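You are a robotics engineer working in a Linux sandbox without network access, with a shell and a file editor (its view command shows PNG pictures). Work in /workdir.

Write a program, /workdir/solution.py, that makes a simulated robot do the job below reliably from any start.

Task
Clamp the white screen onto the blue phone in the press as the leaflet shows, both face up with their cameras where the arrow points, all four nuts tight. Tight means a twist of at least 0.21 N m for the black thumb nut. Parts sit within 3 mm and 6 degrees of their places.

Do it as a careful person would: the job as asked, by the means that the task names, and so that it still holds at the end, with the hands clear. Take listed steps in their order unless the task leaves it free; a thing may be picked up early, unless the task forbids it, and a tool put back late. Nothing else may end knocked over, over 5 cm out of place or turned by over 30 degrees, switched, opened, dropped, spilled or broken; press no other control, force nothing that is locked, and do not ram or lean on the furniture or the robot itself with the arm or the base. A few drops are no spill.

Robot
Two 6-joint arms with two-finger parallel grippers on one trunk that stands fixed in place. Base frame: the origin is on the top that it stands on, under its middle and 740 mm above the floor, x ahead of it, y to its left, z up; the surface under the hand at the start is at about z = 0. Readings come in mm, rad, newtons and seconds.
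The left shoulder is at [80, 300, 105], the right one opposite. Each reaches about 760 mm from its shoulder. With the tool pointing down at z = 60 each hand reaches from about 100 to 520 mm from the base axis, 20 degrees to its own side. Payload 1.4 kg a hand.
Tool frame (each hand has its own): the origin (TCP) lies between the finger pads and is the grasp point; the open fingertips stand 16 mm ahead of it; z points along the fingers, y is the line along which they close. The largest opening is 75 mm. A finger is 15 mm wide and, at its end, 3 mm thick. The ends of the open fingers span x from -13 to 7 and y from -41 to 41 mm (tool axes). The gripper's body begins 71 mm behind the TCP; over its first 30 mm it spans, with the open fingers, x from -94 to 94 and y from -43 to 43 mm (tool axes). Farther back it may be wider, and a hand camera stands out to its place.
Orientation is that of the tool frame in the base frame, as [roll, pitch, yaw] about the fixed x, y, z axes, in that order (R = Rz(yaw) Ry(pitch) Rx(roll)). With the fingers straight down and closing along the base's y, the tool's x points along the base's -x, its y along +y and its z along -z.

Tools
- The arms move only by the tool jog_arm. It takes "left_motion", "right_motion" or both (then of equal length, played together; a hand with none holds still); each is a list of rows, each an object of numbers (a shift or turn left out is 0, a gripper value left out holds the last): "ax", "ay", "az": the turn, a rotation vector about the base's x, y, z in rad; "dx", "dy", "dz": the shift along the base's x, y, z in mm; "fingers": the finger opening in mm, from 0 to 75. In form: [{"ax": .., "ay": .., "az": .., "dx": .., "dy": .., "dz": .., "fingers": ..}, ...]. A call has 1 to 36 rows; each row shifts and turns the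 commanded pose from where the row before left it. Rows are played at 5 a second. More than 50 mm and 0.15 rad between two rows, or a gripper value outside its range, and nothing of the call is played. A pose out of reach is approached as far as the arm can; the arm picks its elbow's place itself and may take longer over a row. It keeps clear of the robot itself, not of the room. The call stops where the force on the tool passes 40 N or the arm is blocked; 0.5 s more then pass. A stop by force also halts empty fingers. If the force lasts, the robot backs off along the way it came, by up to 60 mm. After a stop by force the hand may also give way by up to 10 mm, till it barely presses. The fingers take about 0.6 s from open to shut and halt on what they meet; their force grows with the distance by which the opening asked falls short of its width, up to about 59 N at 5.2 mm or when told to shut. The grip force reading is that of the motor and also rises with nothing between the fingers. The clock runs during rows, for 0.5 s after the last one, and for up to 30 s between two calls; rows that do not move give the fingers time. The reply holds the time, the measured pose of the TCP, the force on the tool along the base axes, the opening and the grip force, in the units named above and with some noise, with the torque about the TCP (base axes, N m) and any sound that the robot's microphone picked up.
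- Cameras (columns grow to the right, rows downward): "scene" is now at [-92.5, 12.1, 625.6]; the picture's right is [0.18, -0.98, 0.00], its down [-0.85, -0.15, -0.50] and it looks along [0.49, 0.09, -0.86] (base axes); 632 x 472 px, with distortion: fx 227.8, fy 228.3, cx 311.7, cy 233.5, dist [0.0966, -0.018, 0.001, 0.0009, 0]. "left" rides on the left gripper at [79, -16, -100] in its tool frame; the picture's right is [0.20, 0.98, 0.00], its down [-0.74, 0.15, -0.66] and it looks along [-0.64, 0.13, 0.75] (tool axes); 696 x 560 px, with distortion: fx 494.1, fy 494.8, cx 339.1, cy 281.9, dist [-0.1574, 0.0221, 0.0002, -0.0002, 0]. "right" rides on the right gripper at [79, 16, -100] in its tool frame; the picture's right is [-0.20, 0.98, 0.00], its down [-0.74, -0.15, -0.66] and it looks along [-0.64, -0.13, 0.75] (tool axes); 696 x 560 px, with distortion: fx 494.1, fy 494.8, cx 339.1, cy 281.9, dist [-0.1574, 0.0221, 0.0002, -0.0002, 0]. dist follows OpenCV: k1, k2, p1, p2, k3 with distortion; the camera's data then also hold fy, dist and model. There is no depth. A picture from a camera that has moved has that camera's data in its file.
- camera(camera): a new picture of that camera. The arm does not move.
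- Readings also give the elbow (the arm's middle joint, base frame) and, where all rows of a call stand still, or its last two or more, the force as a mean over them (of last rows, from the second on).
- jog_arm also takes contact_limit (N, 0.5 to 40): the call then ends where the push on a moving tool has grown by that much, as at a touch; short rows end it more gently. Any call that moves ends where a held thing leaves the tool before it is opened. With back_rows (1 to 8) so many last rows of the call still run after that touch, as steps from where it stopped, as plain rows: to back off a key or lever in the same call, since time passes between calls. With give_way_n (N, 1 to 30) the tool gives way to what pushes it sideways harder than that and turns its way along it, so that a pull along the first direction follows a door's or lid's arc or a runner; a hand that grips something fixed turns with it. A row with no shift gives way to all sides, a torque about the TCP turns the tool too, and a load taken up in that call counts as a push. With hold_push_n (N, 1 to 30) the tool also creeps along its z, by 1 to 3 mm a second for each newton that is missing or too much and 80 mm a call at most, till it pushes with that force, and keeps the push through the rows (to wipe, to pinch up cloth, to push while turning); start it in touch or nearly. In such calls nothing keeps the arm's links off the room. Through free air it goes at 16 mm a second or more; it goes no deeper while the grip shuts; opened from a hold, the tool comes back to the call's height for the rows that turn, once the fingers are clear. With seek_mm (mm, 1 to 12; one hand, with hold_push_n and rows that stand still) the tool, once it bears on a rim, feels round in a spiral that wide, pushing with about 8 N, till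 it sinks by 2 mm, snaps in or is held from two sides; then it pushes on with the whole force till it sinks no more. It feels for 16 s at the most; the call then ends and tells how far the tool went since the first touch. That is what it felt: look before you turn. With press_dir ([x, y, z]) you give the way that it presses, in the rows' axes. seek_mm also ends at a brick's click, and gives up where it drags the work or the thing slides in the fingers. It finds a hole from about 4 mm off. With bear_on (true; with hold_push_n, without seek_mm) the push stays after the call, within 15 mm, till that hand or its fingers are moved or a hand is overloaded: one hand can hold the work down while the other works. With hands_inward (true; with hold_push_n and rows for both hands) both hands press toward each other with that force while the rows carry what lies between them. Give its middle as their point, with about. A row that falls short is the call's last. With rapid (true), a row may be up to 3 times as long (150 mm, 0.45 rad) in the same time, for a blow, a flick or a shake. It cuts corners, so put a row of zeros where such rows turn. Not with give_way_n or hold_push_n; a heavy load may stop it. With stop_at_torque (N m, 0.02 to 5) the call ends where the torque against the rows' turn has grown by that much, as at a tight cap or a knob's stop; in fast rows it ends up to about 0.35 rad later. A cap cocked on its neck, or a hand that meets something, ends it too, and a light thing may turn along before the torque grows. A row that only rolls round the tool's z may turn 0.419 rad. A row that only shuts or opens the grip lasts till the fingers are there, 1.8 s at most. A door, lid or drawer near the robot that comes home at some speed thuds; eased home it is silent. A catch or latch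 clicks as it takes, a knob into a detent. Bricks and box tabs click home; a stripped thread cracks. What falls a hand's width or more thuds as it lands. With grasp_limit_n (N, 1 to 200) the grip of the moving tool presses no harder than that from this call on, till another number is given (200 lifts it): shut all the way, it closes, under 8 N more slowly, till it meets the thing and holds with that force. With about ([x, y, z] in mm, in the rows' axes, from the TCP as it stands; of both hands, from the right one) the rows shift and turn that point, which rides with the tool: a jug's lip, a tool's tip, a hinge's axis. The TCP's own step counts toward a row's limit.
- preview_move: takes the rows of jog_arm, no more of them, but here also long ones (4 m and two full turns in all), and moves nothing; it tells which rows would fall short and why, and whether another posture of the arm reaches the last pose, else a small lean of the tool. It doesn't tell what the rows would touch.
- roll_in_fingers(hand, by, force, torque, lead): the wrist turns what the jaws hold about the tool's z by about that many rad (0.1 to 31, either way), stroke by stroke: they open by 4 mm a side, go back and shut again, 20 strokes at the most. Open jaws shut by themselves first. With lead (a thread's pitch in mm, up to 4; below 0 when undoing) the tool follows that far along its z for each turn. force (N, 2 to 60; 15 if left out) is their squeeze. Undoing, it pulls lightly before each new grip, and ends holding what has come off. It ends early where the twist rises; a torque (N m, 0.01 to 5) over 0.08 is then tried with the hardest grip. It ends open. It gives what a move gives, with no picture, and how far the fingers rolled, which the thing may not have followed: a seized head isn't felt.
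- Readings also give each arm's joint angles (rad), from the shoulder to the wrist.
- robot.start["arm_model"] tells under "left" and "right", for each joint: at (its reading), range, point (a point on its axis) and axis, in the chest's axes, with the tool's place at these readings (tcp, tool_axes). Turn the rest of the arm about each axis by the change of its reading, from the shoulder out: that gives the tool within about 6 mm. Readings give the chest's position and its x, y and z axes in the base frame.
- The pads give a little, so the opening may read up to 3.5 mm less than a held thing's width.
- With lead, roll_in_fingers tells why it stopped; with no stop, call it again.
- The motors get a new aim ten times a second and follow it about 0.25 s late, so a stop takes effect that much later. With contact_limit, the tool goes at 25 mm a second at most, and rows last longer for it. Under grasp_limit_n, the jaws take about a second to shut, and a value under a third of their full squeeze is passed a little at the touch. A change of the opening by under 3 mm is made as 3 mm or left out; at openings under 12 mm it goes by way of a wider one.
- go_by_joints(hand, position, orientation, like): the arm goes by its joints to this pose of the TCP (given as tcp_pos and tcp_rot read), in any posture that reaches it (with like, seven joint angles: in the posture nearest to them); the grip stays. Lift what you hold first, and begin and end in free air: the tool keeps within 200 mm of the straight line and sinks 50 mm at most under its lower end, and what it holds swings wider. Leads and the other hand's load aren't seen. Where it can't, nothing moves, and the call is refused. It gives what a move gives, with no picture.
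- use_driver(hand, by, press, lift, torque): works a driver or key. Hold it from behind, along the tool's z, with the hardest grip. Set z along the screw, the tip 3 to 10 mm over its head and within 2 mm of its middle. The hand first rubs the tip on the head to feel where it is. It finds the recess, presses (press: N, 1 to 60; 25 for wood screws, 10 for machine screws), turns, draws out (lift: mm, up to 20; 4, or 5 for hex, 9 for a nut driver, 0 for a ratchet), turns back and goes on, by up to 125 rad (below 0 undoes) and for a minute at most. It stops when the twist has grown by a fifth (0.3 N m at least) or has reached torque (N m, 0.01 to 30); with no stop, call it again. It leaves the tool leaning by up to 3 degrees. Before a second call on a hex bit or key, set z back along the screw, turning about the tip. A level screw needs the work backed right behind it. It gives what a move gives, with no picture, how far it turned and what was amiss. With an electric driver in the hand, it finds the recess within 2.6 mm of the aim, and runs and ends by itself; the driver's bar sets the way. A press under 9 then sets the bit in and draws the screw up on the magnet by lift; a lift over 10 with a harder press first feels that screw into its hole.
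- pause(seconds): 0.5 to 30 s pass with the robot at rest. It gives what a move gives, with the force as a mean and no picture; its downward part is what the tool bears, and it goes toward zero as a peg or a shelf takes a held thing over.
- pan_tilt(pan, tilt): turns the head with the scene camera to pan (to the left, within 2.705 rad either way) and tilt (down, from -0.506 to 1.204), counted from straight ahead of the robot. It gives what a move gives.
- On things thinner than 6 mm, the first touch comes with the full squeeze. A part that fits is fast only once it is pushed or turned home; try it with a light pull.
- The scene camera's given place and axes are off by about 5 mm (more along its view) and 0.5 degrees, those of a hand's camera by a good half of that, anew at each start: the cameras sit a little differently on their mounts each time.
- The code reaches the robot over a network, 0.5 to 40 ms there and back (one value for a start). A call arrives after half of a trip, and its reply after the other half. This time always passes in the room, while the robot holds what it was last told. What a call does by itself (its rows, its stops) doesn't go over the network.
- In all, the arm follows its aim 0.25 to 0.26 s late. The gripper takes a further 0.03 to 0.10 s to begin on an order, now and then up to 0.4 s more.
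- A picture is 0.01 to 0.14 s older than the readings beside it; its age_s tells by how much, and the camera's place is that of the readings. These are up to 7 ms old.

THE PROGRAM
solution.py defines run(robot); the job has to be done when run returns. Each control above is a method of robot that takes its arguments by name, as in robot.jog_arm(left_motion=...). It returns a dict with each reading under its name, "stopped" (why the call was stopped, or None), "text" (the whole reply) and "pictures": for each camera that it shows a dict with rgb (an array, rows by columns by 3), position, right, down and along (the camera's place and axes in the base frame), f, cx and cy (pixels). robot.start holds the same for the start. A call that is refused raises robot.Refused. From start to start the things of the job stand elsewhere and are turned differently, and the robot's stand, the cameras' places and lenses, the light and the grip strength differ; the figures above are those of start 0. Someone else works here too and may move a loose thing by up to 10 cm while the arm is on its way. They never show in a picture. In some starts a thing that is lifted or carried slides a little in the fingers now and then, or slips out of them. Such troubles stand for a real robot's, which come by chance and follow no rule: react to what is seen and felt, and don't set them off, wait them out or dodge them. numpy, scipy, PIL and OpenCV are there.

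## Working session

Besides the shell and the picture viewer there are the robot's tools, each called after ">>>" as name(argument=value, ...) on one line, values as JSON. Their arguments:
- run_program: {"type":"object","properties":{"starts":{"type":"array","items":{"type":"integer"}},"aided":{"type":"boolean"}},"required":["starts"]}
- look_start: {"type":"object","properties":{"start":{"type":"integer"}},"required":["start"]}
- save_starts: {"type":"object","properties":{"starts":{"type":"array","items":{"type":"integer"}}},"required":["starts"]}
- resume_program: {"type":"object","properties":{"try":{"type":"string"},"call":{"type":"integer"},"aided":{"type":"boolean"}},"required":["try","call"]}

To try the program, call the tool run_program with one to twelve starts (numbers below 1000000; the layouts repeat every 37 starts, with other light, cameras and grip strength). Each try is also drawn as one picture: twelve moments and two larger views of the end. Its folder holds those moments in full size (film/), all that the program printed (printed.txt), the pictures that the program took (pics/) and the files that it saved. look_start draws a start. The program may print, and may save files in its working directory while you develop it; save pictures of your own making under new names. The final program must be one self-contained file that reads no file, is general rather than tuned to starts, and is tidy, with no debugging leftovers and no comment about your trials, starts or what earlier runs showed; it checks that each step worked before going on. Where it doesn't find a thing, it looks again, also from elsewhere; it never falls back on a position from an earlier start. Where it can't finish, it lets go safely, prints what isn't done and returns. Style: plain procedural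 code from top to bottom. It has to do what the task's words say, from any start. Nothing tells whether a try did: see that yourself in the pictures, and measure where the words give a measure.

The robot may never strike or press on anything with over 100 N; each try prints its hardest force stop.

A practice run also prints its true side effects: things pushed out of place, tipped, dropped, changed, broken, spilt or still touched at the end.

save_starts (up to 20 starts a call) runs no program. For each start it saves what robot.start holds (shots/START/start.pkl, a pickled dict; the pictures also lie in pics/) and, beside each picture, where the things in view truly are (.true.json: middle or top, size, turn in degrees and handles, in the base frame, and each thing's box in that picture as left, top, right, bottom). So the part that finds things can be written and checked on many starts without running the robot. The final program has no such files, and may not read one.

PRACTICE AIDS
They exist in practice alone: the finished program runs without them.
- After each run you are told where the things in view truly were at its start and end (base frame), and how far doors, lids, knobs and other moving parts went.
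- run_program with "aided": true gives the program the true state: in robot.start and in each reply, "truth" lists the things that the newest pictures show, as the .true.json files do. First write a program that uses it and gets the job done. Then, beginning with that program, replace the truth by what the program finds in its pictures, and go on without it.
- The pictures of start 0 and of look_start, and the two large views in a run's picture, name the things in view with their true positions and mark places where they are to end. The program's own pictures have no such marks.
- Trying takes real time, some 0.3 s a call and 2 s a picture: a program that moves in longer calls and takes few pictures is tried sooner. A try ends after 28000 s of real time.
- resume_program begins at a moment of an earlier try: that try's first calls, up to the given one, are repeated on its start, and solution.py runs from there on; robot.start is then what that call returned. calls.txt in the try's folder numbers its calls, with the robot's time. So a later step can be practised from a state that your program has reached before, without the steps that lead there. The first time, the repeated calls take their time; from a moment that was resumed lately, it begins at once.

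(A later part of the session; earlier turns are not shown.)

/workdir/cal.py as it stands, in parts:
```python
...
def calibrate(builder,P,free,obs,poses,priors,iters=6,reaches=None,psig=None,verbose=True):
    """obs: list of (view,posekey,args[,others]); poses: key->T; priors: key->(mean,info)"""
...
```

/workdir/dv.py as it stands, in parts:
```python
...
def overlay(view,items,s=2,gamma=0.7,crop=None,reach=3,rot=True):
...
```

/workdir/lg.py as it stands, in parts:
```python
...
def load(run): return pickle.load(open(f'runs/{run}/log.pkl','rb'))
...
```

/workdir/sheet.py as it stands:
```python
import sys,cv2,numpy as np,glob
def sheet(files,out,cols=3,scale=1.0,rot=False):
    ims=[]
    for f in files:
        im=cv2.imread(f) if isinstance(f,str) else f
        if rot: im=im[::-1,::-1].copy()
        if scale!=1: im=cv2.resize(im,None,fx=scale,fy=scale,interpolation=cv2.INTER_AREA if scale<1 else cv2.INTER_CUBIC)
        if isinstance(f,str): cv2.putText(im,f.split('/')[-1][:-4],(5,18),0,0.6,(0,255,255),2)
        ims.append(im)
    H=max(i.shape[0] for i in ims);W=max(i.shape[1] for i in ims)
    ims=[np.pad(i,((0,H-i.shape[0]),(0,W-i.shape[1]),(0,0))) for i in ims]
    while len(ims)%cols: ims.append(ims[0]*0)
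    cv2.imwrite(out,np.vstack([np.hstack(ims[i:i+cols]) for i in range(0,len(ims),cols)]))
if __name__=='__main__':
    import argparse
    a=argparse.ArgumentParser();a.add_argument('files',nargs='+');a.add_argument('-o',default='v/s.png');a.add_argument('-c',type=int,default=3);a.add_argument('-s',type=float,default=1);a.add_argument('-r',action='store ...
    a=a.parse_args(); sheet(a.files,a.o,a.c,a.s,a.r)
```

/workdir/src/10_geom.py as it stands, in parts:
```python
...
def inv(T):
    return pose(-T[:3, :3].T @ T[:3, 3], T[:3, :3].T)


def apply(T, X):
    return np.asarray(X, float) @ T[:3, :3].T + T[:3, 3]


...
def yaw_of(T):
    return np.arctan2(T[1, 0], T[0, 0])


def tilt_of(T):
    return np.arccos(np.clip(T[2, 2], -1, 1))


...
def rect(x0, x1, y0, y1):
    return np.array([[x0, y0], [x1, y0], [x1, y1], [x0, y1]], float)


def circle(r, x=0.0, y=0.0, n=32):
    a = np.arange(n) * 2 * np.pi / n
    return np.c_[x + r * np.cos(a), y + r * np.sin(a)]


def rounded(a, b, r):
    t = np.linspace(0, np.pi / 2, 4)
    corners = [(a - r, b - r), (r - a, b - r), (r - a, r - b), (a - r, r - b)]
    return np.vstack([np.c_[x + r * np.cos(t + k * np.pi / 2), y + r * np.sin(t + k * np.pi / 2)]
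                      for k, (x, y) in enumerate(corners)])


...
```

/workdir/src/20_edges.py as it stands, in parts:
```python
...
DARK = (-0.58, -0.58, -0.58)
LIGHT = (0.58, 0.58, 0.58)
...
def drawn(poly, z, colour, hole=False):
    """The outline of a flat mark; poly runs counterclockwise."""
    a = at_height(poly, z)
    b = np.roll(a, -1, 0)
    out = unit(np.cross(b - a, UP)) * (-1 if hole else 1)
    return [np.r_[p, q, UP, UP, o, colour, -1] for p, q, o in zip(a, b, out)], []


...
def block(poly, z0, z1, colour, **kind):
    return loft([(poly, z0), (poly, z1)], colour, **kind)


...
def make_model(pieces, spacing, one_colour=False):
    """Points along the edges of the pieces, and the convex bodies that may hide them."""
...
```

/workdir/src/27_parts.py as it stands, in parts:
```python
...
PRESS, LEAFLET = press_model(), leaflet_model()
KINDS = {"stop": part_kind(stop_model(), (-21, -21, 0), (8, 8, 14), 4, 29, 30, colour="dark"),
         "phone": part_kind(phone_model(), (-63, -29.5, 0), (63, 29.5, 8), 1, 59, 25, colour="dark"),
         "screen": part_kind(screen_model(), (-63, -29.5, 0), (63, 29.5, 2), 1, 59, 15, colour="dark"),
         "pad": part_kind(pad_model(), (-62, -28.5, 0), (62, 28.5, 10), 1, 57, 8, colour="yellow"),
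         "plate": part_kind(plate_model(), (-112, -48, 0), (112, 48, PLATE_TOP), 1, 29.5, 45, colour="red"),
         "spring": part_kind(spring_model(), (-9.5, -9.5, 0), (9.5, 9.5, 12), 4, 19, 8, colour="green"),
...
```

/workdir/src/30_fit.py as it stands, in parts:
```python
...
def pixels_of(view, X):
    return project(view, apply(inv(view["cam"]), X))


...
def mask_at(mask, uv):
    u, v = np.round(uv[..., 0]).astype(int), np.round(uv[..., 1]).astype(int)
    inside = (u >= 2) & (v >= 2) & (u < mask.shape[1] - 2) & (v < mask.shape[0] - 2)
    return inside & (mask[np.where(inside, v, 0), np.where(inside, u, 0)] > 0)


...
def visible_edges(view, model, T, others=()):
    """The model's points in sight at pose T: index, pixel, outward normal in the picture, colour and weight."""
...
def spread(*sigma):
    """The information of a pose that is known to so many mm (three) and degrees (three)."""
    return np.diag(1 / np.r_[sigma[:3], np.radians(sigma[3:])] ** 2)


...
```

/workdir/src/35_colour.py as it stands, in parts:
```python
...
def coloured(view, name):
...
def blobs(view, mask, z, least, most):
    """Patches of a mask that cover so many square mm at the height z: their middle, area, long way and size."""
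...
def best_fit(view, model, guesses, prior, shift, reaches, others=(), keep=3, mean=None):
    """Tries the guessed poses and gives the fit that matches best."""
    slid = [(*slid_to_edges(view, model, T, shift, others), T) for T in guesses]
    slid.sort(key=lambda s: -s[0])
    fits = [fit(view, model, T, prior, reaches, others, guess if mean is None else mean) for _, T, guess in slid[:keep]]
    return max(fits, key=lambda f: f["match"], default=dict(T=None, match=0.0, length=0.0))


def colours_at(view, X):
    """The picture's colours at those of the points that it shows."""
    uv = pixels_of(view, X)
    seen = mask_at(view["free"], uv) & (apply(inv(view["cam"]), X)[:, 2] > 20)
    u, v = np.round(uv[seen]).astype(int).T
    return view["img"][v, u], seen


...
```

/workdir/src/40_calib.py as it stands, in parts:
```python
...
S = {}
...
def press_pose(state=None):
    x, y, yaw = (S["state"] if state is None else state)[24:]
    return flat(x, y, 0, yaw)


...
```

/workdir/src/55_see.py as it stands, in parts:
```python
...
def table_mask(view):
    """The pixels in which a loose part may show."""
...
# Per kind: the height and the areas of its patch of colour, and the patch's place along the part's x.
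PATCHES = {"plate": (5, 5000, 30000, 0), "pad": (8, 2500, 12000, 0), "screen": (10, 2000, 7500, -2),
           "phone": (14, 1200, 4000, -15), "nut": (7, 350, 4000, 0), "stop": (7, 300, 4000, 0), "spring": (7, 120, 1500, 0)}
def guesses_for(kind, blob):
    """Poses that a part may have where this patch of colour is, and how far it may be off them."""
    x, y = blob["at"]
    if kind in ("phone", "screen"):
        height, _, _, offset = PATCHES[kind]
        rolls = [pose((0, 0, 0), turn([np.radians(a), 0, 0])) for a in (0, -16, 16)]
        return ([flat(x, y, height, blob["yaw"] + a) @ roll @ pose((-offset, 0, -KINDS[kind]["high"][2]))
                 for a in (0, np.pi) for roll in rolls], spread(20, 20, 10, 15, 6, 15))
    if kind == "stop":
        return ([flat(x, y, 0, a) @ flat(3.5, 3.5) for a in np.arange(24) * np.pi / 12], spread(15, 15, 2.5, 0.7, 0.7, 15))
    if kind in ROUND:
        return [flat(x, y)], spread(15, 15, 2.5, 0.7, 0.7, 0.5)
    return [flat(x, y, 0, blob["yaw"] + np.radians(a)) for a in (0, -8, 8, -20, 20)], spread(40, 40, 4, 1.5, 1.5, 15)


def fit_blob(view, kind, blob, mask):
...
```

>>> run_program(starts=[3,10,26,12])

```text
start 3: the program ran to its end; ended at 120 s after 55 calls; force stops 0; side effects: none; picture: runs/011_start3/film.png
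truly, at the start (base frame, mm): corner stop middle [221.0, -29.0, 7.0], turned 168.0 degrees; corner stop middle [151.0, -49.0, 7.0], turned 97.0 degrees; corner stop middle [467.0, -136.0, 7.0], turned -85.0 degrees; corner stop middle [174.0, 115.0, 7.0], turned -121.0 degrees; blue phone body middle [457.0, 204.0, 14.0], turned -99.0 degrees; white screen middle [428.0, 53.0, 11.0], turned -91.0 degrees; yellow foam pad middle [309.0, 389.0, 5.0], turned 44.0 degrees; red press plate middle [485.0, -373.0, 17.0], turned -95.0 degrees; rubber spring middle [280.0, -193.0, 6.0], turned 106.0 degrees; rubber spring middle [218.0, -184.0, 6.0], turned -19.0 degrees; rubber spring middle [262.0, -377.0, 6.0], turned 161.0 degrees; rubber spring middle [224.0, -254.0, 6.0], turned 50.0 degrees; black thumb nut middle [102.0, -107.0, 7.0], turned -101.0 degrees; black thumb nut middle [376.0, -206.0, 7.0], turned -84.0 degrees; black thumb nut middle [212.0, -358.0, 7.0], turned 58.0 degrees; black thumb nut middle [167.0, -137.0, 7.0], turned 17.0 degrees
truly, at the end (base frame, mm): corner stop middle [221.0, -29.0, 7.0], turned 168.0 degrees; corner stop middle [151.0, -49.0, 7.0], turned 97.0 degrees; corner stop middle [467.0, -136.0, 7.0], turned -85.0 degrees; corner stop middle [174.0, 115.0, 7.0], turned -121.0 degrees; blue phone body middle [457.0, 204.0, 14.0], turned -99.0 degrees; white screen middle [428.0, 53.0, 11.0], turned -91.0 degrees; yellow foam pad middle [309.0, 389.0, 5.0], turned 44.0 degrees; red press plate middle [485.0, -373.0, 17.0], turned -95.0 degrees; rubber spring middle [280.0, -193.0, 6.0], turned 106.0 degrees; rubber spring middle [218.0, -184.0, 6.0], turned -19.0 degrees; rubber spring middle [262.0, -377.0, 6.0], turned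 161.0 degrees; rubber spring middle [224.0, -254.0, 6.0], turned 50.0 degrees; black thumb nut middle [102.0, -107.0, 7.0], turned -101.0 degrees; black thumb nut middle [376.0, -206.0, 7.0], turned -84.0 degrees; black thumb nut middle [212.0, -358.0, 7.0], turned 58.0 degrees; black thumb nut middle [167.0, -137.0, 7.0], turned 17.0 degrees
[16 p7 0s] press left 0.85 2457 (329.0 -26.8 0.0 y-89.4 t0.0)
[18 p8 0s] press left 0.81 1794 (328.8 -27.5 0.0 y-89.3 t0.0)
[18 p8 0s] spot screen1.00@430,53 stop0.94@478,-140 nut1.00@171,-139 spring0.98@223,-185 spring0.96@230,-255
[20 p9 0s] press left 0.90 1582 (329.7 -28.0 0.0 y-89.4 t0.0)
[20 p9 0s] spot pad1.00@311,390 stop0.93@179,104
[23 p10 0s] press right 0.84 1930 (322.2 -32.6 0.0 y-90.6 t0.0)
[25 p11 0s] press right 0.89 2361 (322.2 -31.9 0.0 y-90.6 t0.0)
[25 p11 0s] spot stop0.96@470,-148 spring0.96@213,-187 spring0.88@275,-197
[27 p12 0s] press right 0.79 1662 (319.2 -33.2 0.0 y-91.2 t0.0)
[27 p12 0s] spot screen0.98@424,45 stop1.00@465,-151 stop1.00@206,-36
[29 p13 0s] press right 0.90 1717 (319.1 -33.1 0.0 y-91.3 t0.0)
[29 p13 0s] spot screen1.00@424,45 stop0.99@207,-36 nut1.00@367,-212 stop0.97@172,104 stop1.00@466,-150
[31 p14 0s] press right 0.88 1029 (318.5 -32.7 0.0 y-91.4 t0.0)
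[31 p14 0s] spot stop0.97@172,105
[33 p15 0s] press right 0.84 1212 (318.4 -32.6 0.0 y-91.4 t0.0)
[33 p15 0s] spot nut1.00@157,-137 stop1.00@135,-43 stop1.00@205,-35 stop0.97@172,104 spring0.88@268,-197 spring0.84@207,-186
[35 p16 0s] press right 0.80 406 (317.8 -33.4 0.0 y-91.5 t0.0)
[35 p16 0s] spot plate0.96@468,-385 nut0.95@364,-215 stop1.00@464,-153
[37 p17 0s] press right 0.70 389 (317.7 -33.6 0.0 y-91.5 t0.0)
[37 p17 0s] spot plate0.95@468,-385 nut1.00@364,-215 spring0.97@268,-198 spring0.98@211,-259 spring0.92@245,-384
[39 p18 0s] press right 0.86 1406 (317.5 -33.9 0.0 y-91.6 t0.0)
[39 p18 0s] spot screen0.99@421,44 stop0.97@204,-36 stop0.99@170,104
[41 p19 0s] press right 0.89 1230 (317.8 -33.6 0.0 y-91.5 t0.0)
[41 p19 0s] spot screen0.99@422,44
[43 p20 0s] press right none
[43 p20 0s] spot stop0.99@204,-36 nut0.99@91,-107 stop1.00@134,-44 stop0.97@170,105
[46 p21 0s] press left 0.87 373 (317.7 -33.8 0.0 y-91.5 t0.0)
[46 p21 0s] spot screen0.97@423,42 phone1.00@455,193
[48 p22 0s] press left none
[48 p22 0s] spot pad1.00@312,384
[50 p23 0s] press left 0.83 1820 (317.7 -34.0 0.0 y-91.5 t0.0)
[50 p23 0s] spot screen1.00@422,43 stop0.94@135,-46 stop1.00@205,-37 nut1.00@157,-140 nut1.00@363,-213 stop0.93@462,-151 spring0.98@206,-186
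[52 p24 0s] press left none
[52 p24 0s] spot 
[55 p25 0s] press right none
[55 p25 0s] spot nut0.98@195,-364 spring0.99@244,-385
[55 p25 0s] READY True lacking [] 17 real 74

start 10: the program ran to its end; ended at 80 s after 37 calls; force stops 0; side effects: none; picture: runs/011_start10/film.png
truly, at the start (base frame, mm): corner stop middle [111.0, 152.0, 7.0], turned -100.0 degrees; corner stop middle [253.0, -148.0, 7.0], turned -42.0 degrees; corner stop middle [227.0, 210.0, 7.0], turned -4.0 degrees; corner stop middle [161.0, -176.0, 7.0], turned -115.0 degrees; blue phone body middle [284.0, 114.0, 15.0], turned -38.0 degrees; white screen middle [424.0, 2.0, 12.0], turned -50.0 degrees; yellow foam pad middle [133.0, 48.0, 5.0], turned -108.0 degrees; red press plate middle [681.0, -264.0, 17.0], turned 83.0 degrees; rubber spring middle [474.0, -466.0, 6.0], turned 92.0 degrees; rubber spring middle [508.0, -183.0, 6.0], turned 11.0 degrees; black thumb nut middle [339.0, -380.0, 7.0], turned 83.0 degrees; black thumb nut middle [221.0, -325.0, 7.0], turned 164.0 degrees; black thumb nut middle [471.0, -311.0, 7.0], turned 13.0 degrees; black thumb nut middle [356.0, -234.0, 7.0], turned -147.0 degrees; leaflet middle [546.0, 118.0, 133.0], turned -46.0 degrees
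truly, at the end (base frame, mm): corner stop middle [111.0, 152.0, 7.0], turned -100.0 degrees; corner stop middle [253.0, -148.0, 7.0], turned -42.0 degrees; corner stop middle [227.0, 210.0, 7.0], turned -4.0 degrees; corner stop middle [161.0, -176.0, 7.0], turned -115.0 degrees; blue phone body middle [284.0, 114.0, 15.0], turned -38.0 degrees; white screen middle [424.0, 2.0, 12.0], turned -50.0 degrees; yellow foam pad middle [133.0, 48.0, 5.0], turned -108.0 degrees; red press plate middle [681.0, -264.0, 17.0], turned 83.0 degrees; rubber spring middle [508.0, -183.0, 6.0], turned 11.0 degrees; black thumb nut middle [339.0, -380.0, 7.0], turned 83.0 degrees; black thumb nut middle [221.0, -325.0, 7.0], turned 164.0 degrees; black thumb nut middle [471.0, -311.0, 7.0], turned 13.0 degrees; black thumb nut middle [356.0, -234.0, 7.0], turned -147.0 degrees; leaflet middle [546.0, 118.0, 133.0], turned -46.0 degrees
[16 p7 0s] press left 0.80 1805 (365.9 -102.2 0.0 y-44.6 t0.0)
[18 p8 0s] press left 0.87 1785 (364.7 -103.5 0.0 y-44.0 t0.0)
[18 p8 0s] spot pad0.99@137,47 stop0.99@271,-145 nut0.98@367,-227 stop0.94@173,-184
[20 p9 0s] press left 0.87 1231 (364.8 -103.5 0.0 y-44.1 t0.0)
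[20 p9 0s] spot phone1.00@290,117 stop1.00@239,221
[23 p10 0s] press right 0.84 2152 (352.5 -111.4 0.0 y-45.6 t0.0)
[25 p11 0s] press right 0.86 1900 (349.8 -112.0 0.0 y-46.0 t0.0)
[25 p11 0s] spot stop1.00@157,-186 stop0.97@257,-150 nut1.00@463,-317
[27 p12 0s] press right 0.90 2389 (349.8 -112.0 0.0 y-46.0 t0.0)
[27 p12 0s] spot phone0.96@281,117 stop0.99@255,-149 stop0.82@233,215
[29 p13 0s] press right 0.86 1987 (349.8 -112.0 0.0 y-46.0 t0.0)
[29 p13 0s] spot phone0.99@282,112 screen1.00@418,-3 nut1.00@349,-237 nut1.00@463,-317
[31 p14 0s] press right 0.90 1450 (349.5 -112.2 0.0 y-46.0 t0.0)
[31 p14 0s] spot pad1.00@127,48 stop0.95@255,-150 stop0.92@156,-186
[33 p15 0s] press right 0.79 937 (349.3 -112.5 0.0 y-46.1 t0.0)
[33 p15 0s] spot plate0.87@674,-276 nut1.00@462,-318 spring0.98@501,-190 spring0.97@594,-504
[35 p16 0s] press right 0.91 859 (349.3 -112.7 0.0 y-46.1 t0.0)
[35 p16 0s] spot nut0.99@210,-329 nut1.00@328,-386 spring0.95@460,-474 spring0.95@376,-551
[37 p17 0s] press right 0.77 758 (348.7 -112.7 0.0 y-46.1 t0.0)
[37 p17 0s] spot screen0.99@419,-2 phone1.00@282,112 pad1.00@129,48 stop0.99@114,146 stop0.95@233,217
[37 p17 0s] READY True lacking [] 17 real 60

start 26: the program ran to its end; ended at 235 s after 95 calls; force stops 0; side effects: none; picture: runs/011_start26/film.png
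truly, at the start (base frame, mm): corner stop middle [230.0, -52.0, 7.0], turned 93.0 degrees; corner stop middle [302.0, 111.0, 7.0], turned -44.0 degrees; corner stop middle [209.0, -142.0, 7.0], turned -178.0 degrees; corner stop middle [231.0, 7.0, 7.0], turned -87.0 degrees; blue phone body middle [452.0, 29.0, 15.0], turned -96.0 degrees; white screen middle [471.0, -117.0, 12.0], turned -90.0 degrees; yellow foam pad middle [437.0, 192.0, 5.0], turned 142.0 degrees; red press plate middle [455.0, -446.0, 17.0], turned -90.0 degrees; rubber spring middle [362.0, -397.0, 6.0], turned -47.0 degrees; rubber spring middle [289.0, -634.0, 6.0], turned -38.0 degrees; rubber spring middle [225.0, -290.0, 6.0], turned 140.0 degrees; black thumb nut middle [154.0, -466.0, 7.0], turned 71.0 degrees; black thumb nut middle [182.0, -225.0, 7.0], turned -133.0 degrees; black thumb nut middle [169.0, -328.0, 7.0], turned -143.0 degrees; black thumb nut middle [121.0, -580.0, 7.0], turned 10.0 degrees; leaflet middle [619.0, -177.0, 133.0], turned -90.0 degrees
truly, at the end (base frame, mm): corner stop middle [230.0, -52.0, 7.0], turned 93.0 degrees; corner stop middle [302.0, 111.0, 7.0], turned -44.0 degrees; corner stop middle [209.0, -142.0, 7.0], turned -178.0 degrees; corner stop middle [231.0, 7.0, 7.0], turned -87.0 degrees; blue phone body middle [452.0, 29.0, 15.0], turned -96.0 degrees; white screen middle [471.0, -117.0, 12.0], turned -90.0 degrees; yellow foam pad middle [437.0, 192.0, 5.0], turned 142.0 degrees; red press plate middle [455.0, -446.0, 17.0], turned -90.0 degrees; rubber spring middle [362.0, -397.0, 6.0], turned -47.0 degrees; rubber spring middle [289.0, -634.0, 6.0], turned -38.0 degrees; rubber spring middle [346.0, -555.0, 6.0], turned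 120.0 degrees; rubber spring middle [225.0, -290.0, 6.0], turned 140.0 degrees; black thumb nut middle [182.0, -225.0, 7.0], turned -133.0 degrees; black thumb nut middle [169.0, -328.0, 7.0], turned -143.0 degrees; black thumb nut middle [121.0, -580.0, 7.0], turned 10.0 degrees; leaflet middle [619.0, -177.0, 133.0], turned -90.0 degrees
pring0.95@282,-644
[43 p20 0s] press right none
[43 p20 0s] spot phone0.99@450,22 pad0.98@436,192
[45 p21 0s] press right 0.85 1895 (321.7 -184.4 0.0 y-89.8 t0.0)
[45 p21 0s] spot plate0.80@452,-456 spring0.95@222,-299
[47 p22 0s] press right none
[47 p22 0s] spot 
[49 p23 0s] press right none
[49 p23 0s] spot plate0.73@453,-456 spring0.96@341,-565 spring0.99@283,-644
[51 p24 0s] press right 0.88 2284 (321.6 -184.3 0.0 y-89.9 t0.0)
[51 p24 0s] spot nut0.97@177,-232 nut1.00@163,-335 nut1.00@149,-473 spring0.95@357,-403
[53 p25 0s] press right 0.88 1348 (320.9 -184.4 0.0 y-90.0 t0.0)
[53 p25 0s] spot stop0.98@197,-154 stop1.00@218,-50
[55 p26 0s] press right none
[55 p26 0s] spot phone1.00@448,23 stop1.00@306,106
[57 p27 0s] press right none
[57 p27 0s] spot plate0.94@450,-453
[60 p28 0s] press right none
[60 p28 0s] spot nut0.97@112,-587
[62 p29 0s] press right 0.82 1260 (320.9 -184.4 0.0 y-90.0 t0.0)
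[62 p29 0s] spot plate0.78@460,-460 nut1.00@164,-336 nut0.99@149,-475 spring0.98@221,-297 spring0.96@358,-405 spring0.92@342,-563 spring0.77@285,-642
[65 p30 0s] press left none
[65 p30 0s] spot pad0.99@442,182
[67 p31 0s] press left none
[67 p31 0s] spot phone0.96@459,25 stop0.91@312,120
[69 p32 0s] press left 0.73 505 (321.6 -185.1 0.0 y-90.3 t0.0)
[69 p32 0s] spot stop1.00@198,-151 nut1.00@176,-229 nut1.00@160,-336 nut1.00@142,-485 spring0.97@218,-298
[71 p33 0s] press left none
[71 p33 0s] spot phone1.00@457,20
[73 p34 0s] press left none
[73 p34 0s] spot stop0.99@236,0 stop1.00@221,-46 stop0.98@200,-149 nut1.00@178,-228
[75 p35 0s] press left none
[75 p35 0s] spot plate0.88@451,-454 stop0.99@198,-153 nut1.00@177,-231 nut1.00@162,-339 nut1.00@144,-491 spring0.94@220,-300
[77 p36 0s] press left none
[77 p36 0s] spot 
[80 p37 0s] press right none
[80 p37 0s] spot spring0.94@283,-641 spring0.91@341,-562 spring0.93@356,-404
[82 p38 0s] press right 0.89 2370 (321.7 -185.0 0.0 y-90.3 t0.0)
[82 p38 0s] spot 
[84 p39 0s] press right none
[84 p39 0s] spot 
[86 p40 0s] press right none
[86 p40 0s] spot nut0.95@112,-586
[89 p41 0s] press right 0.90 2238 (321.6 -185.0 0.0 y-90.3 t0.0)
[89 p41 0s] spot nut0.98@177,-232 stop0.96@219,-52
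[91 p42 0s] press right none
[91 p42 0s] spot plate0.95@449,-456 spring0.93@338,-566
[93 p43 0s] press right none
[93 p43 0s] spot stop1.00@234,-2 stop0.99@308,107
[95 p44 0s] press right 0.80 1301 (321.4 -185.1 0.0 y-90.4 t0.0)
[95 p44 0s] spot plate0.78@450,-457 spring0.87@340,-565
[95 p44 0s] READY True lacking ['screen'] 15 real 140

start 12: the program ran to its end; ended at 156 s after 68 calls; force stops 0; side effects: none; picture: runs/011_start12/film.png
truly, at the start (base frame, mm): corner stop middle [225.0, 86.0, 7.0], turned 166.0 degrees; corner stop middle [149.0, -108.0, 7.0], turned -16.0 degrees; corner stop middle [86.0, 132.0, 7.0], turned -1.0 degrees; corner stop middle [175.0, -25.0, 7.0], turned 52.0 degrees; blue phone body middle [413.0, 136.0, 14.0], turned -109.0 degrees; white screen middle [428.0, -14.0, 11.0], turned -90.0 degrees; yellow foam pad middle [353.0, 306.0, 5.0], turned -1.0 degrees; red press plate middle [437.0, -311.0, 17.0], turned -94.0 degrees; rubber spring middle [251.0, -123.0, 6.0], turned -98.0 degrees; rubber spring middle [305.0, -255.0, 6.0], turned -114.0 degrees; rubber spring middle [468.0, -105.0, 6.0], turned -30.0 degrees; black thumb nut middle [283.0, -361.0, 7.0], turned 116.0 degrees; black thumb nut middle [411.0, -529.0, 7.0], turned -33.0 degrees; black thumb nut middle [214.0, -209.0, 7.0], turned 13.0 degrees; leaflet middle [619.0, -77.0, 133.0], turned -90.0 degrees
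truly, at the end (base frame, mm): corner stop middle [225.0, 86.0, 7.0], turned 166.0 degrees; corner stop middle [149.0, -108.0, 7.0], turned -16.0 degrees; corner stop middle [86.0, 132.0, 7.0], turned -1.0 degrees; corner stop middle [175.0, -25.0, 7.0], turned 52.0 degrees; blue phone body middle [413.0, 136.0, 14.0], turned -109.0 degrees; white screen middle [428.0, -14.0, 11.0], turned -90.0 degrees; yellow foam pad middle [353.0, 306.0, 5.0], turned -1.0 degrees; red press plate middle [437.0, -311.0, 17.0], turned -94.0 degrees; rubber spring middle [251.0, -123.0, 6.0], turned -98.0 degrees; rubber spring middle [305.0, -255.0, 6.0], turned -114.0 degrees; rubber spring middle [468.0, -105.0, 6.0], turned -30.0 degrees; rubber spring middle [263.0, -444.0, 6.0], turned 58.0 degrees; black thumb nut middle [283.0, -361.0, 7.0], turned 116.0 degrees; black thumb nut middle [411.0, -529.0, 7.0], turned -33.0 degrees; black thumb nut middle [214.0, -209.0, 7.0], turned 13.0 degrees; black thumb nut middle [310.0, -554.0, 7.0], turned 41.0 degrees
104
[25 p11 0s] press right 0.88 1714 (328.4 -70.2 0.0 y-87.5 t0.0)
[27 p12 0s] press right 0.91 2122 (327.5 -67.4 0.0 y-87.8 t0.0)
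[27 p12 0s] spot stop0.99@159,-99 stop0.99@212,87 spring0.76@254,-116 spring0.97@471,-89
[29 p13 0s] press right 0.87 1953 (327.9 -67.0 0.0 y-87.7 t0.0)
[29 p13 0s] spot phone0.96@411,154 stop0.96@173,-11 stop0.99@85,139 spring0.94@255,-115 spring0.99@471,-88
[31 p14 0s] press right 0.89 1895 (328.1 -66.9 0.0 y-87.7 t0.0)
[31 p14 0s] spot screen1.00@428,1 phone0.96@409,153 stop0.99@173,-11 stop1.00@213,86 spring0.99@315,-245 spring0.92@255,-116
[33 p15 0s] press right 0.91 2102 (328.0 -66.5 0.0 y-87.7 t0.0)
[33 p15 0s] spot stop1.00@160,-98 stop0.99@213,88 spring0.77@255,-115 spring0.96@472,-87
[35 p16 0s] press right none
[35 p16 0s] spot plate0.89@450,-297 nut0.97@295,-352 nut0.98@431,-516 spring0.93@279,-436
[37 p17 0s] press right 0.84 890 (328.0 -66.1 0.0 y-87.7 t0.0)
[37 p17 0s] spot screen1.00@428,2 phone1.00@408,151
[39 p18 0s] press right none
[39 p18 0s] spot stop1.00@171,-9
[41 p19 0s] press right 0.89 1555 (327.9 -66.2 0.0 y-87.7 t0.0)
[41 p19 0s] spot nut1.00@220,-202 spring0.98@254,-115 spring0.99@314,-245
[43 p20 0s] press right 0.92 1369 (327.6 -66.5 0.0 y-87.8 t0.0)
[43 p20 0s] spot screen0.99@428,2 pad1.00@340,320 stop0.96@172,-10 stop0.97@84,140 stop0.99@212,88
[45 p21 0s] press right none
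[45 p21 0s] spot plate0.91@450,-295
[47 p22 0s] press right 0.88 1003 (327.9 -66.3 0.0 y-87.8 t0.0)
[47 p22 0s] spot screen1.00@428,1 phone0.98@408,151 spring0.94@472,-88
[50 p23 0s] press right none
[50 p23 0s] spot 
[53 p24 0s] press left none
[53 p24 0s] spot phone1.00@409,158
[55 p25 0s] press left none
[55 p25 0s] spot pad0.99@341,325
[57 p26 0s] press left 0.83 1626 (327.1 -65.3 0.0 y-87.6 t0.0)
[57 p26 0s] spot screen1.00@427,1 stop1.00@173,-11 stop1.00@160,-99 nut1.00@221,-204 nut1.00@297,-356 spring0.98@255,-116 spring0.99@472,-89 spring0.99@315,-248
[59 p27 0s] press left none
[59 p27 0s] spot 
[61 p28 0s] press left 0.83 620 (326.3 -64.5 0.0 y-87.4 t0.0)
[61 p28 0s] spot stop0.98@209,90
[63 p29 0s] press left 0.91 1565 (326.2 -64.5 0.0 y-87.4 t0.0)
[63 p29 0s] spot plate0.74@453,-299 nut1.00@221,-202 nut1.00@297,-352 spring0.98@254,-113 spring0.98@472,-86 spring0.99@315,-244 spring0.97@282,-439
[65 p30 0s] press left none
[65 p30 0s] spot stop0.97@81,139 stop0.98@169,-11 stop1.00@156,-100
[68 p31 0s] press right none
[68 p31 0s] spot nut1.00@432,-515 nut1.00@331,-545
[68 p31 0s] READY True lacking [] 16 real 89
```

```bash
cd /workdir && cat >> dv.py <<'E'
def loadp(run,n):
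    import glob
    d=pickle.load(open(glob.glob(f'/workdir/runs/{run}*/st/p{n}.pkl')[0],'rb'))
    v=d.pop('view'); v['rgb']=cv2.imdecode(d.pop('jpg'),1); v['free']=np.unpackbits(d.pop('free')).reshape(v['rgb'].shape[:2])
    S.update(d); v['img']=cv2.GaussianBlur(v['rgb'].astype(np.float32),(0,0),0.7)*(150/S['table'][v['hand']]).astype(np.float32); return v
def ps(T): return '(%.1f %.1f %.1f y%.1f t%.1f)'%(*T[:3,3],np.degrees(yaw_of(T)),np.degrees(tilt_of(T)))
def cropat(v,X,r=110,s=2,items=(),gamma=0.8):
    u=pixels_of(v,X); return overlay(v,items,s,gamma,crop=(max(0,min(u[0],696)),max(0,min(u[1],560)),r))
E
python3 - <<'E'
from dv import *
ims=[]
for n in range(7,45):
    v=loadp('011_start26',n); X=np.array([472,-122,12.]); u=pixels_of(v,X)
    if mask_at(v['free'],u) and apply(inv(v['cam']),X)[2]>0:
        im=cropat(v,X,130,1.5); cv2.putText(im,str(n),(5,18),0,0.6,(0,255,255),2); ims.append(im)
for r,n,X in (('011_start12',14,(428,1,12.)),('011_start12',17,(428,1,12.)),('011_start3',13,(424,45,12.)),('011_start3',21,(455,193,12.))):
    v=loadp(r,n); ims.append(cropat(v,np.array(X),130,1.5))
sheet(ims[:8]+ims[-4:],'v/s.png',4)
E
```

```text
(no output)
```

View /workdir/v/s.png

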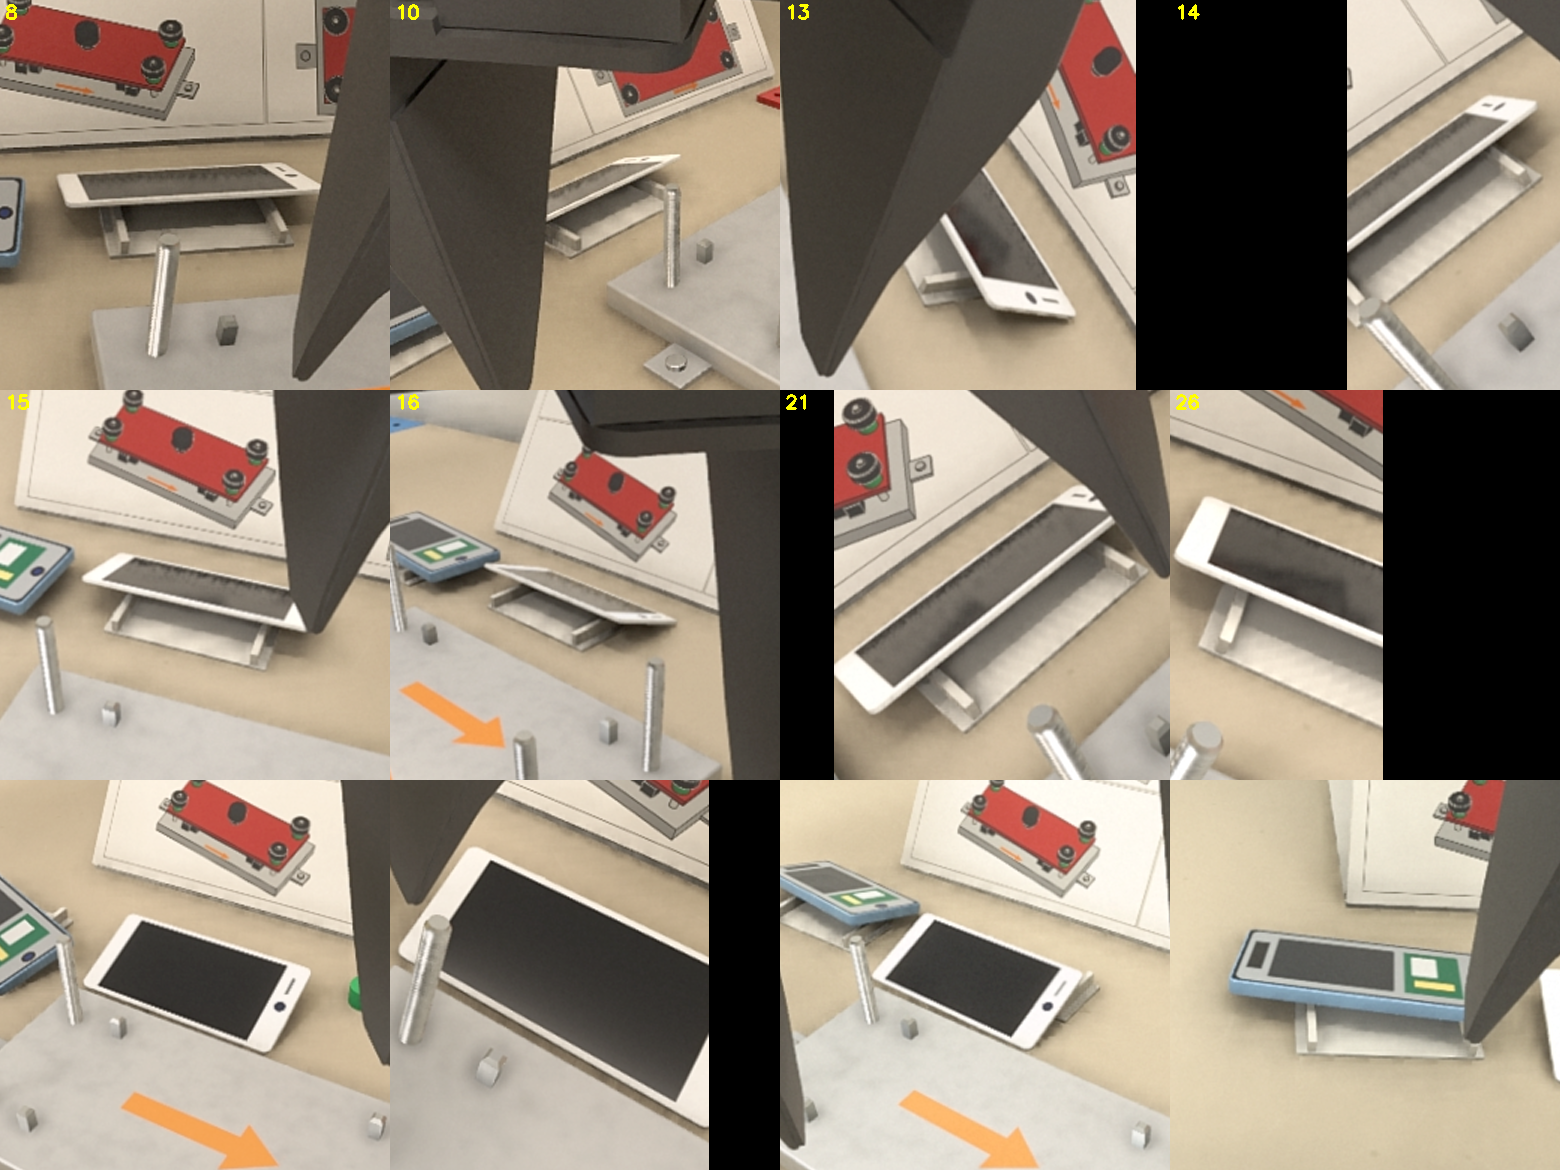

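```bash
cd /workdir && python3 - <<'E'
from dv import *
X=np.array([472,-122,12.]); ims=[]
for n in (8,15,16,21,14,26):
    v=loadp('011_start26',n); m=coloured(v,'dark'); al=table_mask(v)
    print(n,'glass',colours_at(v,X[None]+[[0,0,0],[0,20,0],[0,-20,0]])[0].mean(1))
    for b in blobs(v,cv2.morphologyEx(m*al,cv2.MORPH_OPEN,np.ones((3,3),np.uint8)),10,300,9000):
        if np.linalg.norm(b['at']-X[:2])<60: print('   ',b['at'],int(b['area']),b['size'])
    v['rgb']=v['rgb'].copy(); v['rgb'][m>0,0]=255; v['rgb'][al==0,2]=255; ims.append(cropat(v,X,130,1.2))
sheet(ims,'v/s.png',6)
E
```

```text
8 glass [151.   129.13 173.07]
    [ 458.39 -116.49] 2728 [129.84  22.82]
    [ 489.76 -119.06] 1258 [97.25 14.72]
15 glass [70.27 69.27 71.05]
    [ 446.35 -132.67] 1998 [123.38  18.64]
    [ 473.97 -126.17] 2388 [97.51 24.26]
16 glass [ 97.13 114.37 123.7 ]
    [433.04 -99.35] 6273 [213.3   49.71]
21 glass [65.88 68.61 67.19]
    [ 444.24 -120.27] 1619 [111.42  15.86]
    [ 470.83 -125.25] 2697 [100.37  26.81]
14 glass [52.72 56.42]
    [ 441.63 -144.  ] 1701 [94.05 19.25]
    [ 468.91 -145.43] 1147 [70.07 22.07]
26 glass [57.59 50.03]
    [443.76 -96.38] 802 [72.77 12.47]
    [ 470.19 -100.46] 1780 [59.21 30.03]
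```

View /workdir/v/s.png

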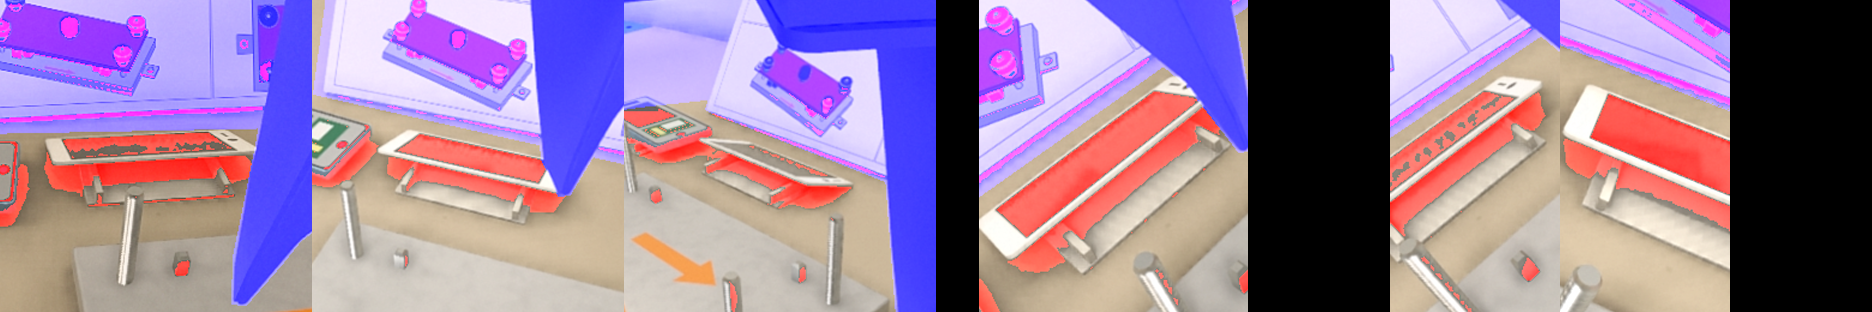

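```bash
cd /workdir && python3 - <<'E'
p='/workdir/src/55_see.py'; s=open(p).read()
s=s.replace("for a in (0, -16, 16)]","for a in (0, -12, 12, -21, 21)]")
s=s.replace('"screen": (10, 2000, 7500, -2)','"screen": (11, 1500, 8500, -2)')
open(p,'w').write(s)
E
python3 - <<'E'
from dv import *
X=np.array([472,-122,12.]); ims=[]
for n in (8,15,21,14,26,13):
    v=loadp('011_start26',n); m=coloured(v,'dark'); al=table_mask(v); it=[]
    for b in blobs(v,cv2.morphologyEx(m*al,cv2.MORPH_OPEN,np.ones((3,3),np.uint8)),10,1000,9000):
        if np.linalg.norm(b['at']-X[:2])<60 and b['at'][0]>462:
            g,pr=guesses_for('screen',b); sc=v['f']/np.linalg.norm(X-v['cam'][:3,3])
            f=best_fit(v,KINDS['screen']['model'],g,pr,int(sc*30),(14,9,6,4,3,2,2),[(PRESS,press_pose())],keep=5)
            print(n,'%.2f'%f['match'],ps(f['T']),fit_blob(v,'screen',b,m) is not None); it.append((KINDS['screen']['model'],f['T']))
    ims.append(cropat(v,X,130,2,it))
sheet(ims,'v/s.png',3)
E
```

```text
8 0.60 (477.1 -119.9 13.2 y-89.0 t20.0) False
15 0.59 (466.8 -129.4 12.6 y-90.3 t19.9) False
21 0.65 (476.8 -125.7 17.2 y-87.8 t7.0) False
14 0.60 (464.6 -132.7 10.0 y-87.8 t19.3) False
26 0.79 (465.2 -122.8 12.4 y-90.2 t19.6) False
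13 0.88 (464.3 -128.4 14.7 y-88.9 t21.2) False
```

View /workdir/v/s.png

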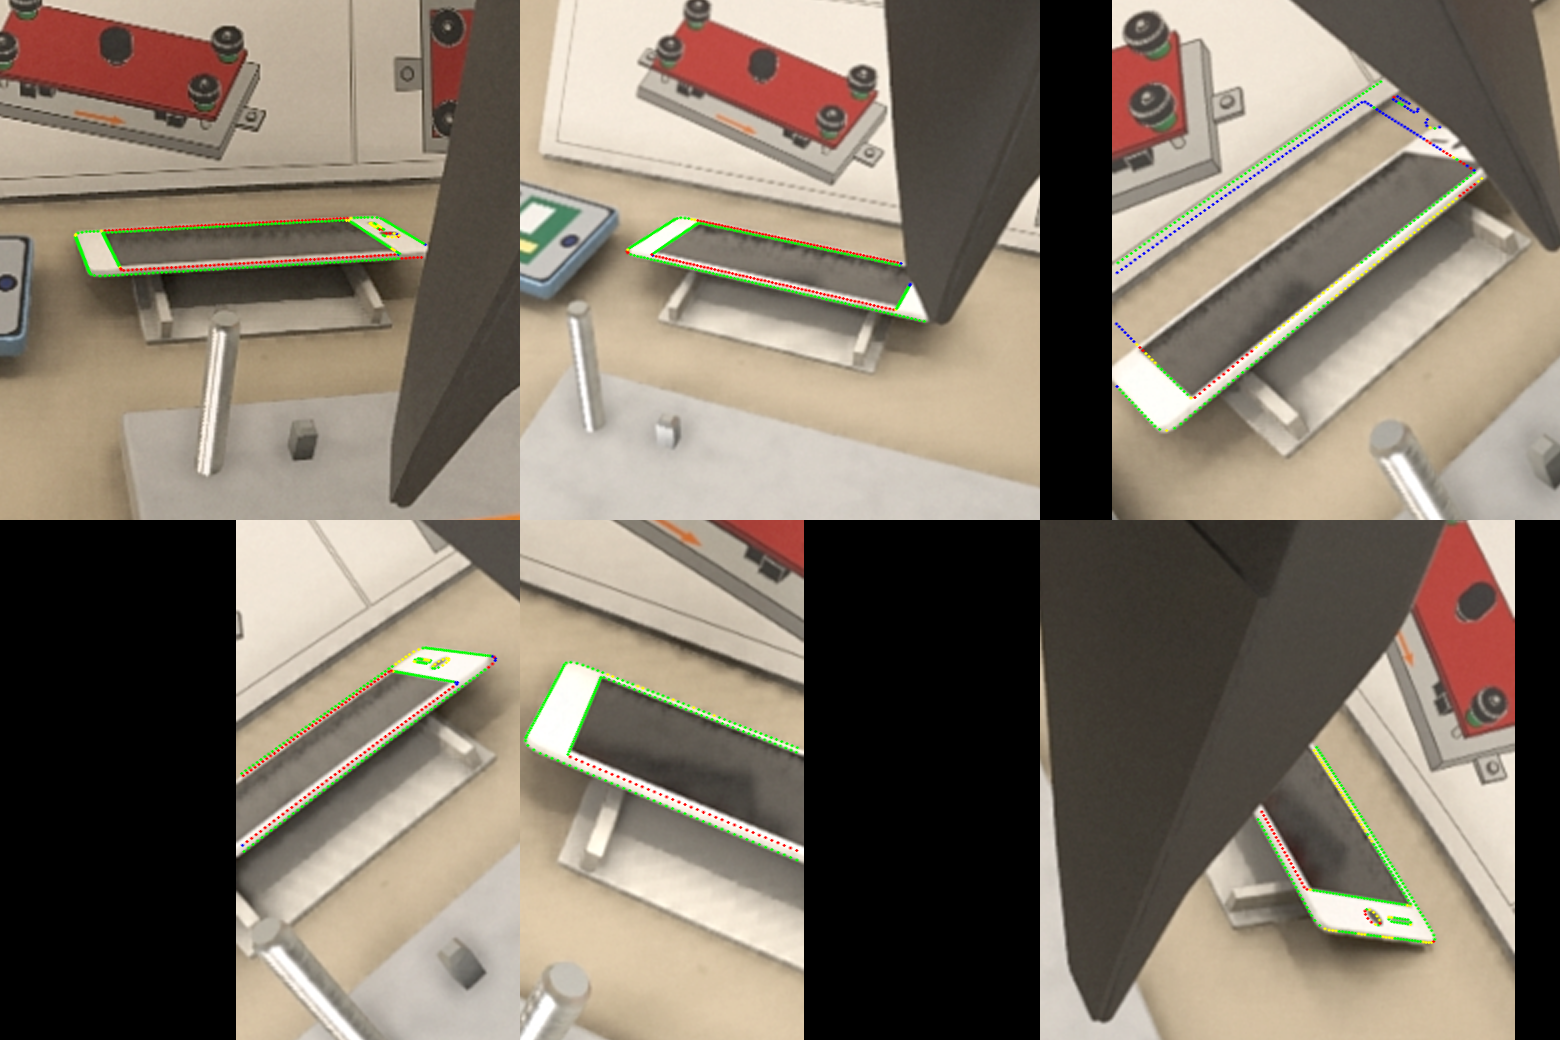

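```bash
cd /workdir && cat > cals.py <<'E'
from cal import *
def b(P):
    marks=[rect(P['x0'],P['x1'],-P['gy'],P['gy']),circle(3.1,56.05,0,12),rect(55,56.8,8.4,19.9)]
    return make_model([block(rounded(63,P['w'],4),P['z0'],2,LIGHT,crease=0)]+[drawn(m,P['gz'],DARK) for m in marks],1.5)
P=dict(x0=-52.2,x1=48.5,gy=26.45,w=29.55,z0=0.3,gz=2.1)
obs=[];poses={};pri={}
for run,ns,X in (('011_start26',(8,15,14,26,13,21),(472,-122,12.)),('011_start12',(14,17,20,22,26),(428,1,12.)),('011_start3',(8,12,13,18,19,21,23),(424,45,12.)),('011_start10',(13,17),(418,-3,12.))):
  for n in ns:
    v=loadp(run,n); m=coloured(v,'dark'); al=table_mask(v); X=np.array(X); best=None
    for bl in blobs(v,cv2.morphologyEx(m*al,cv2.MORPH_OPEN,np.ones((3,3),np.uint8)),10,1000,9000):
        if np.linalg.norm(bl['at']-X[:2])<60:
            g,pr=guesses_for('screen',bl); sc=v['f']/np.linalg.norm(X-v['cam'][:3,3])
            f=best_fit(v,b(P),g,pr,int(sc*30),(14,9,6,4,3,2,2),[(PRESS,press_pose())],keep=10)
            if best is None or f['match']>best['match']: best=f
    print(run[4:],n,'%.2f'%best['match'],ps(best['T']))
    if best['match']>0.7: obs.append((v,(run,n),(),[(PRESS,press_pose())])); poses[run,n]=best['T']; pri[run,n]=(best['T'],spread(20,20,20,20,20,20))
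calibrate(b,P,list(P),obs,poses,pri,4,[3,2,2,2],verbose=False)
E
python3 cals.py
```

```text
start26 8 0.81 (481.0 -120.4 11.2 y-89.6 t21.2)
start26 15 0.81 (469.5 -129.2 11.1 y-89.7 t21.1)
start26 14 0.82 (462.3 -130.8 12.6 y-89.0 t20.7)
start26 26 1.00 (464.0 -122.9 14.4 y-90.0 t20.9)
start26 13 0.92 (470.8 -124.2 7.9 y-89.2 t21.4)
start26 21 0.81 (468.4 -126.7 10.0 y-90.1 t21.1)
start12 14 1.00 (429.8 2.0 7.0 y-87.6 t19.7)
start12 17 0.80 (429.4 2.1 10.0 y-87.6 t18.5)
start12 20 0.98 (428.3 3.8 8.1 y-87.7 t20.4)
start12 22 0.99 (427.8 2.2 9.8 y-88.0 t20.1)
start12 26 0.88 (430.7 -2.8 9.5 y-88.8 t19.2)
start3 8 1.00 (430.3 53.7 8.8 y-90.7 t19.3)
start3 12 0.90 (426.8 46.5 8.1 y-92.0 t20.0)
start3 13 0.99 (426.4 47.4 7.8 y-92.1 t19.8)
start3 18 0.99 (422.9 46.0 7.3 y-92.8 t19.9)
start3 19 0.90 (422.3 44.9 10.7 y-92.6 t19.7)
start3 21 0.97 (423.7 41.7 5.6 y-92.9 t19.1)
start3 23 0.89 (423.5 43.3 8.9 y-92.5 t18.1)
start10 13 1.00 (421.1 -2.1 9.6 y-51.2 t6.4)
start10 17 0.96 (420.9 -0.6 9.5 y-51.1 t5.9)
x0=-52.20(3.00) x1=48.50(3.00) gy=26.45(3.00) w=29.56(0.20) z0=-0.15(0.53) gz=2.10(3.00)
```

```bash
cd /workdir && cat >> cals.py <<'E'
m=b(P); print(len(m['X']),(m['X'][:,2]>2.05).sum())
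ims=[]
for o in obs[:6]+obs[6:12:2]:
    i=visible_edges(o[0],m,poses[o[1]],o[3])[0]; print(len(i),(m['X'][i,2]>2.05).sum(),end=' | ')
    ims.append(cropat(o[0],poses[o[1]][:3,3],130,2,[(m,poses[o[1]])]))
sheet(ims,'v/s.png',3)
E
python3 cals.py | tail -3; grep -n "drawn\b" *.py | head
```

```text
x0=-52.20(3.00) x1=48.50(3.00) gy=26.45(3.00) w=29.56(0.20) z0=-0.15(0.53) gz=2.10(3.00)
726 234
466 234 | 368 181 | 297 153 | 235 110 | 264 137 | 414 225 | 474 234 | 392 207 | 450 228 | calp.py:9:    pcs+=[drawn(arrow(_tail,_hx,_tip,_tw,_hw,0),_H,ORANGE),drawn(arrow(_st,_shx,_sx,_sw,_shw,_sy),_H,ORANGE)]
calq.py:10:    return make_model([loft([(rounded(p.a-p.b0,p.b-p.b0,p.r-p.b0),0),(rounded(p.a,p.b,p.r),p.b0),(rounded(p.a,p.b,p.r),H-p.b0),(rounded(p.a-p.b0,p.b-p.b0,p.r-p.b0),H)],BLUE,crease=0),drawn(rounded(p.ga,p.gb,4.5),H,LIGHT),drawn(rect(p.x0,p.x1,-p.y,p.y),H,DARK),drawn(rect(p.x2,p.x3,-p.y,p.y),H,DARK),drawn(rect(p.w0,p.w1,p.w2,p.w3),H,LIGHT),drawn(rect(p.v0,p.v1,p.v2,p.v3),H,LIGHT),drawn(rect(p.u0,p.u1,-p.u2,p.u2),H,DARK),drawn(circle(1,n=12)*(p.ca,p.cb)+(p.cx,0),H,DARK)],1.5)
calq.py:13:    return make_model([block(rounded(p.a,p.b,p.r),0,H,LIGHT,crease=0),drawn(rect(p.x0,p.x1,-p.y,p.y),H,DARK),drawn(circle(p.cr,p.cx,0,12),H,DARK),drawn(rect(p.s0,p.s1,p.s2,p.s3),H,DARK)],1.5)
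calq.py:17:    p=O(P); return make_model([block(rect(-p.a,p.a,-p.b,p.b),0,p.H,RED,crease=0.3),block(circle(p.sr),p.H,p.k0,DARK,crease=0,smooth=True),loft([(circle(p.kr-p.kb),p.k0),(circle(p.kr),p.k0+p.kb),(circle(p.kr),p.k1-p.kb),(circle(p.kr-p.kb),p.k1)],DARK,crease=0,smooth=True)]+[drawn(circle(p.hr,*(np.array(c)*(p.hx,p.hy)),12),p.H,DARK) for c in CORNERS],1.5)
calr.py:10:    pcs=[block(rect(-p.c,p.o,-p.c,p.o),0,p.H,DARK,crease=0),drawn(rect(-p.h,p.h,-p.h,p.h),p.H,DARK)]
calr.py:14:    p=O(P); return make_model([loft([(circle(p.r-p.b),0),(circle(p.r),p.b),(circle(p.r),p.H-p.b),(circle(p.r-p.b),p.H)],DARK,crease=0,smooth=True),drawn(circle(p.h,n=16),p.H,DARK)],1.0)
calr.py:16:    p=O(P); return make_model([block(circle(p.r),0,p.H,GREEN,crease=0.3,smooth=True),drawn(circle(p.h,n=16),p.H,DARK)],1.0)
cals.py:4:    return make_model([block(rounded(63,P['w'],4),P['z0'],2,LIGHT,crease=0)]+[drawn(m,P['gz'],DARK) for m in marks],1.5)
solution.py:177:def drawn(poly, z, colour, hole=False):
solution.py:292:              drawn(arrow(-40, 17.8, 40, 6.05, 15, 0), SLAB_TOP, ORANGE),
```

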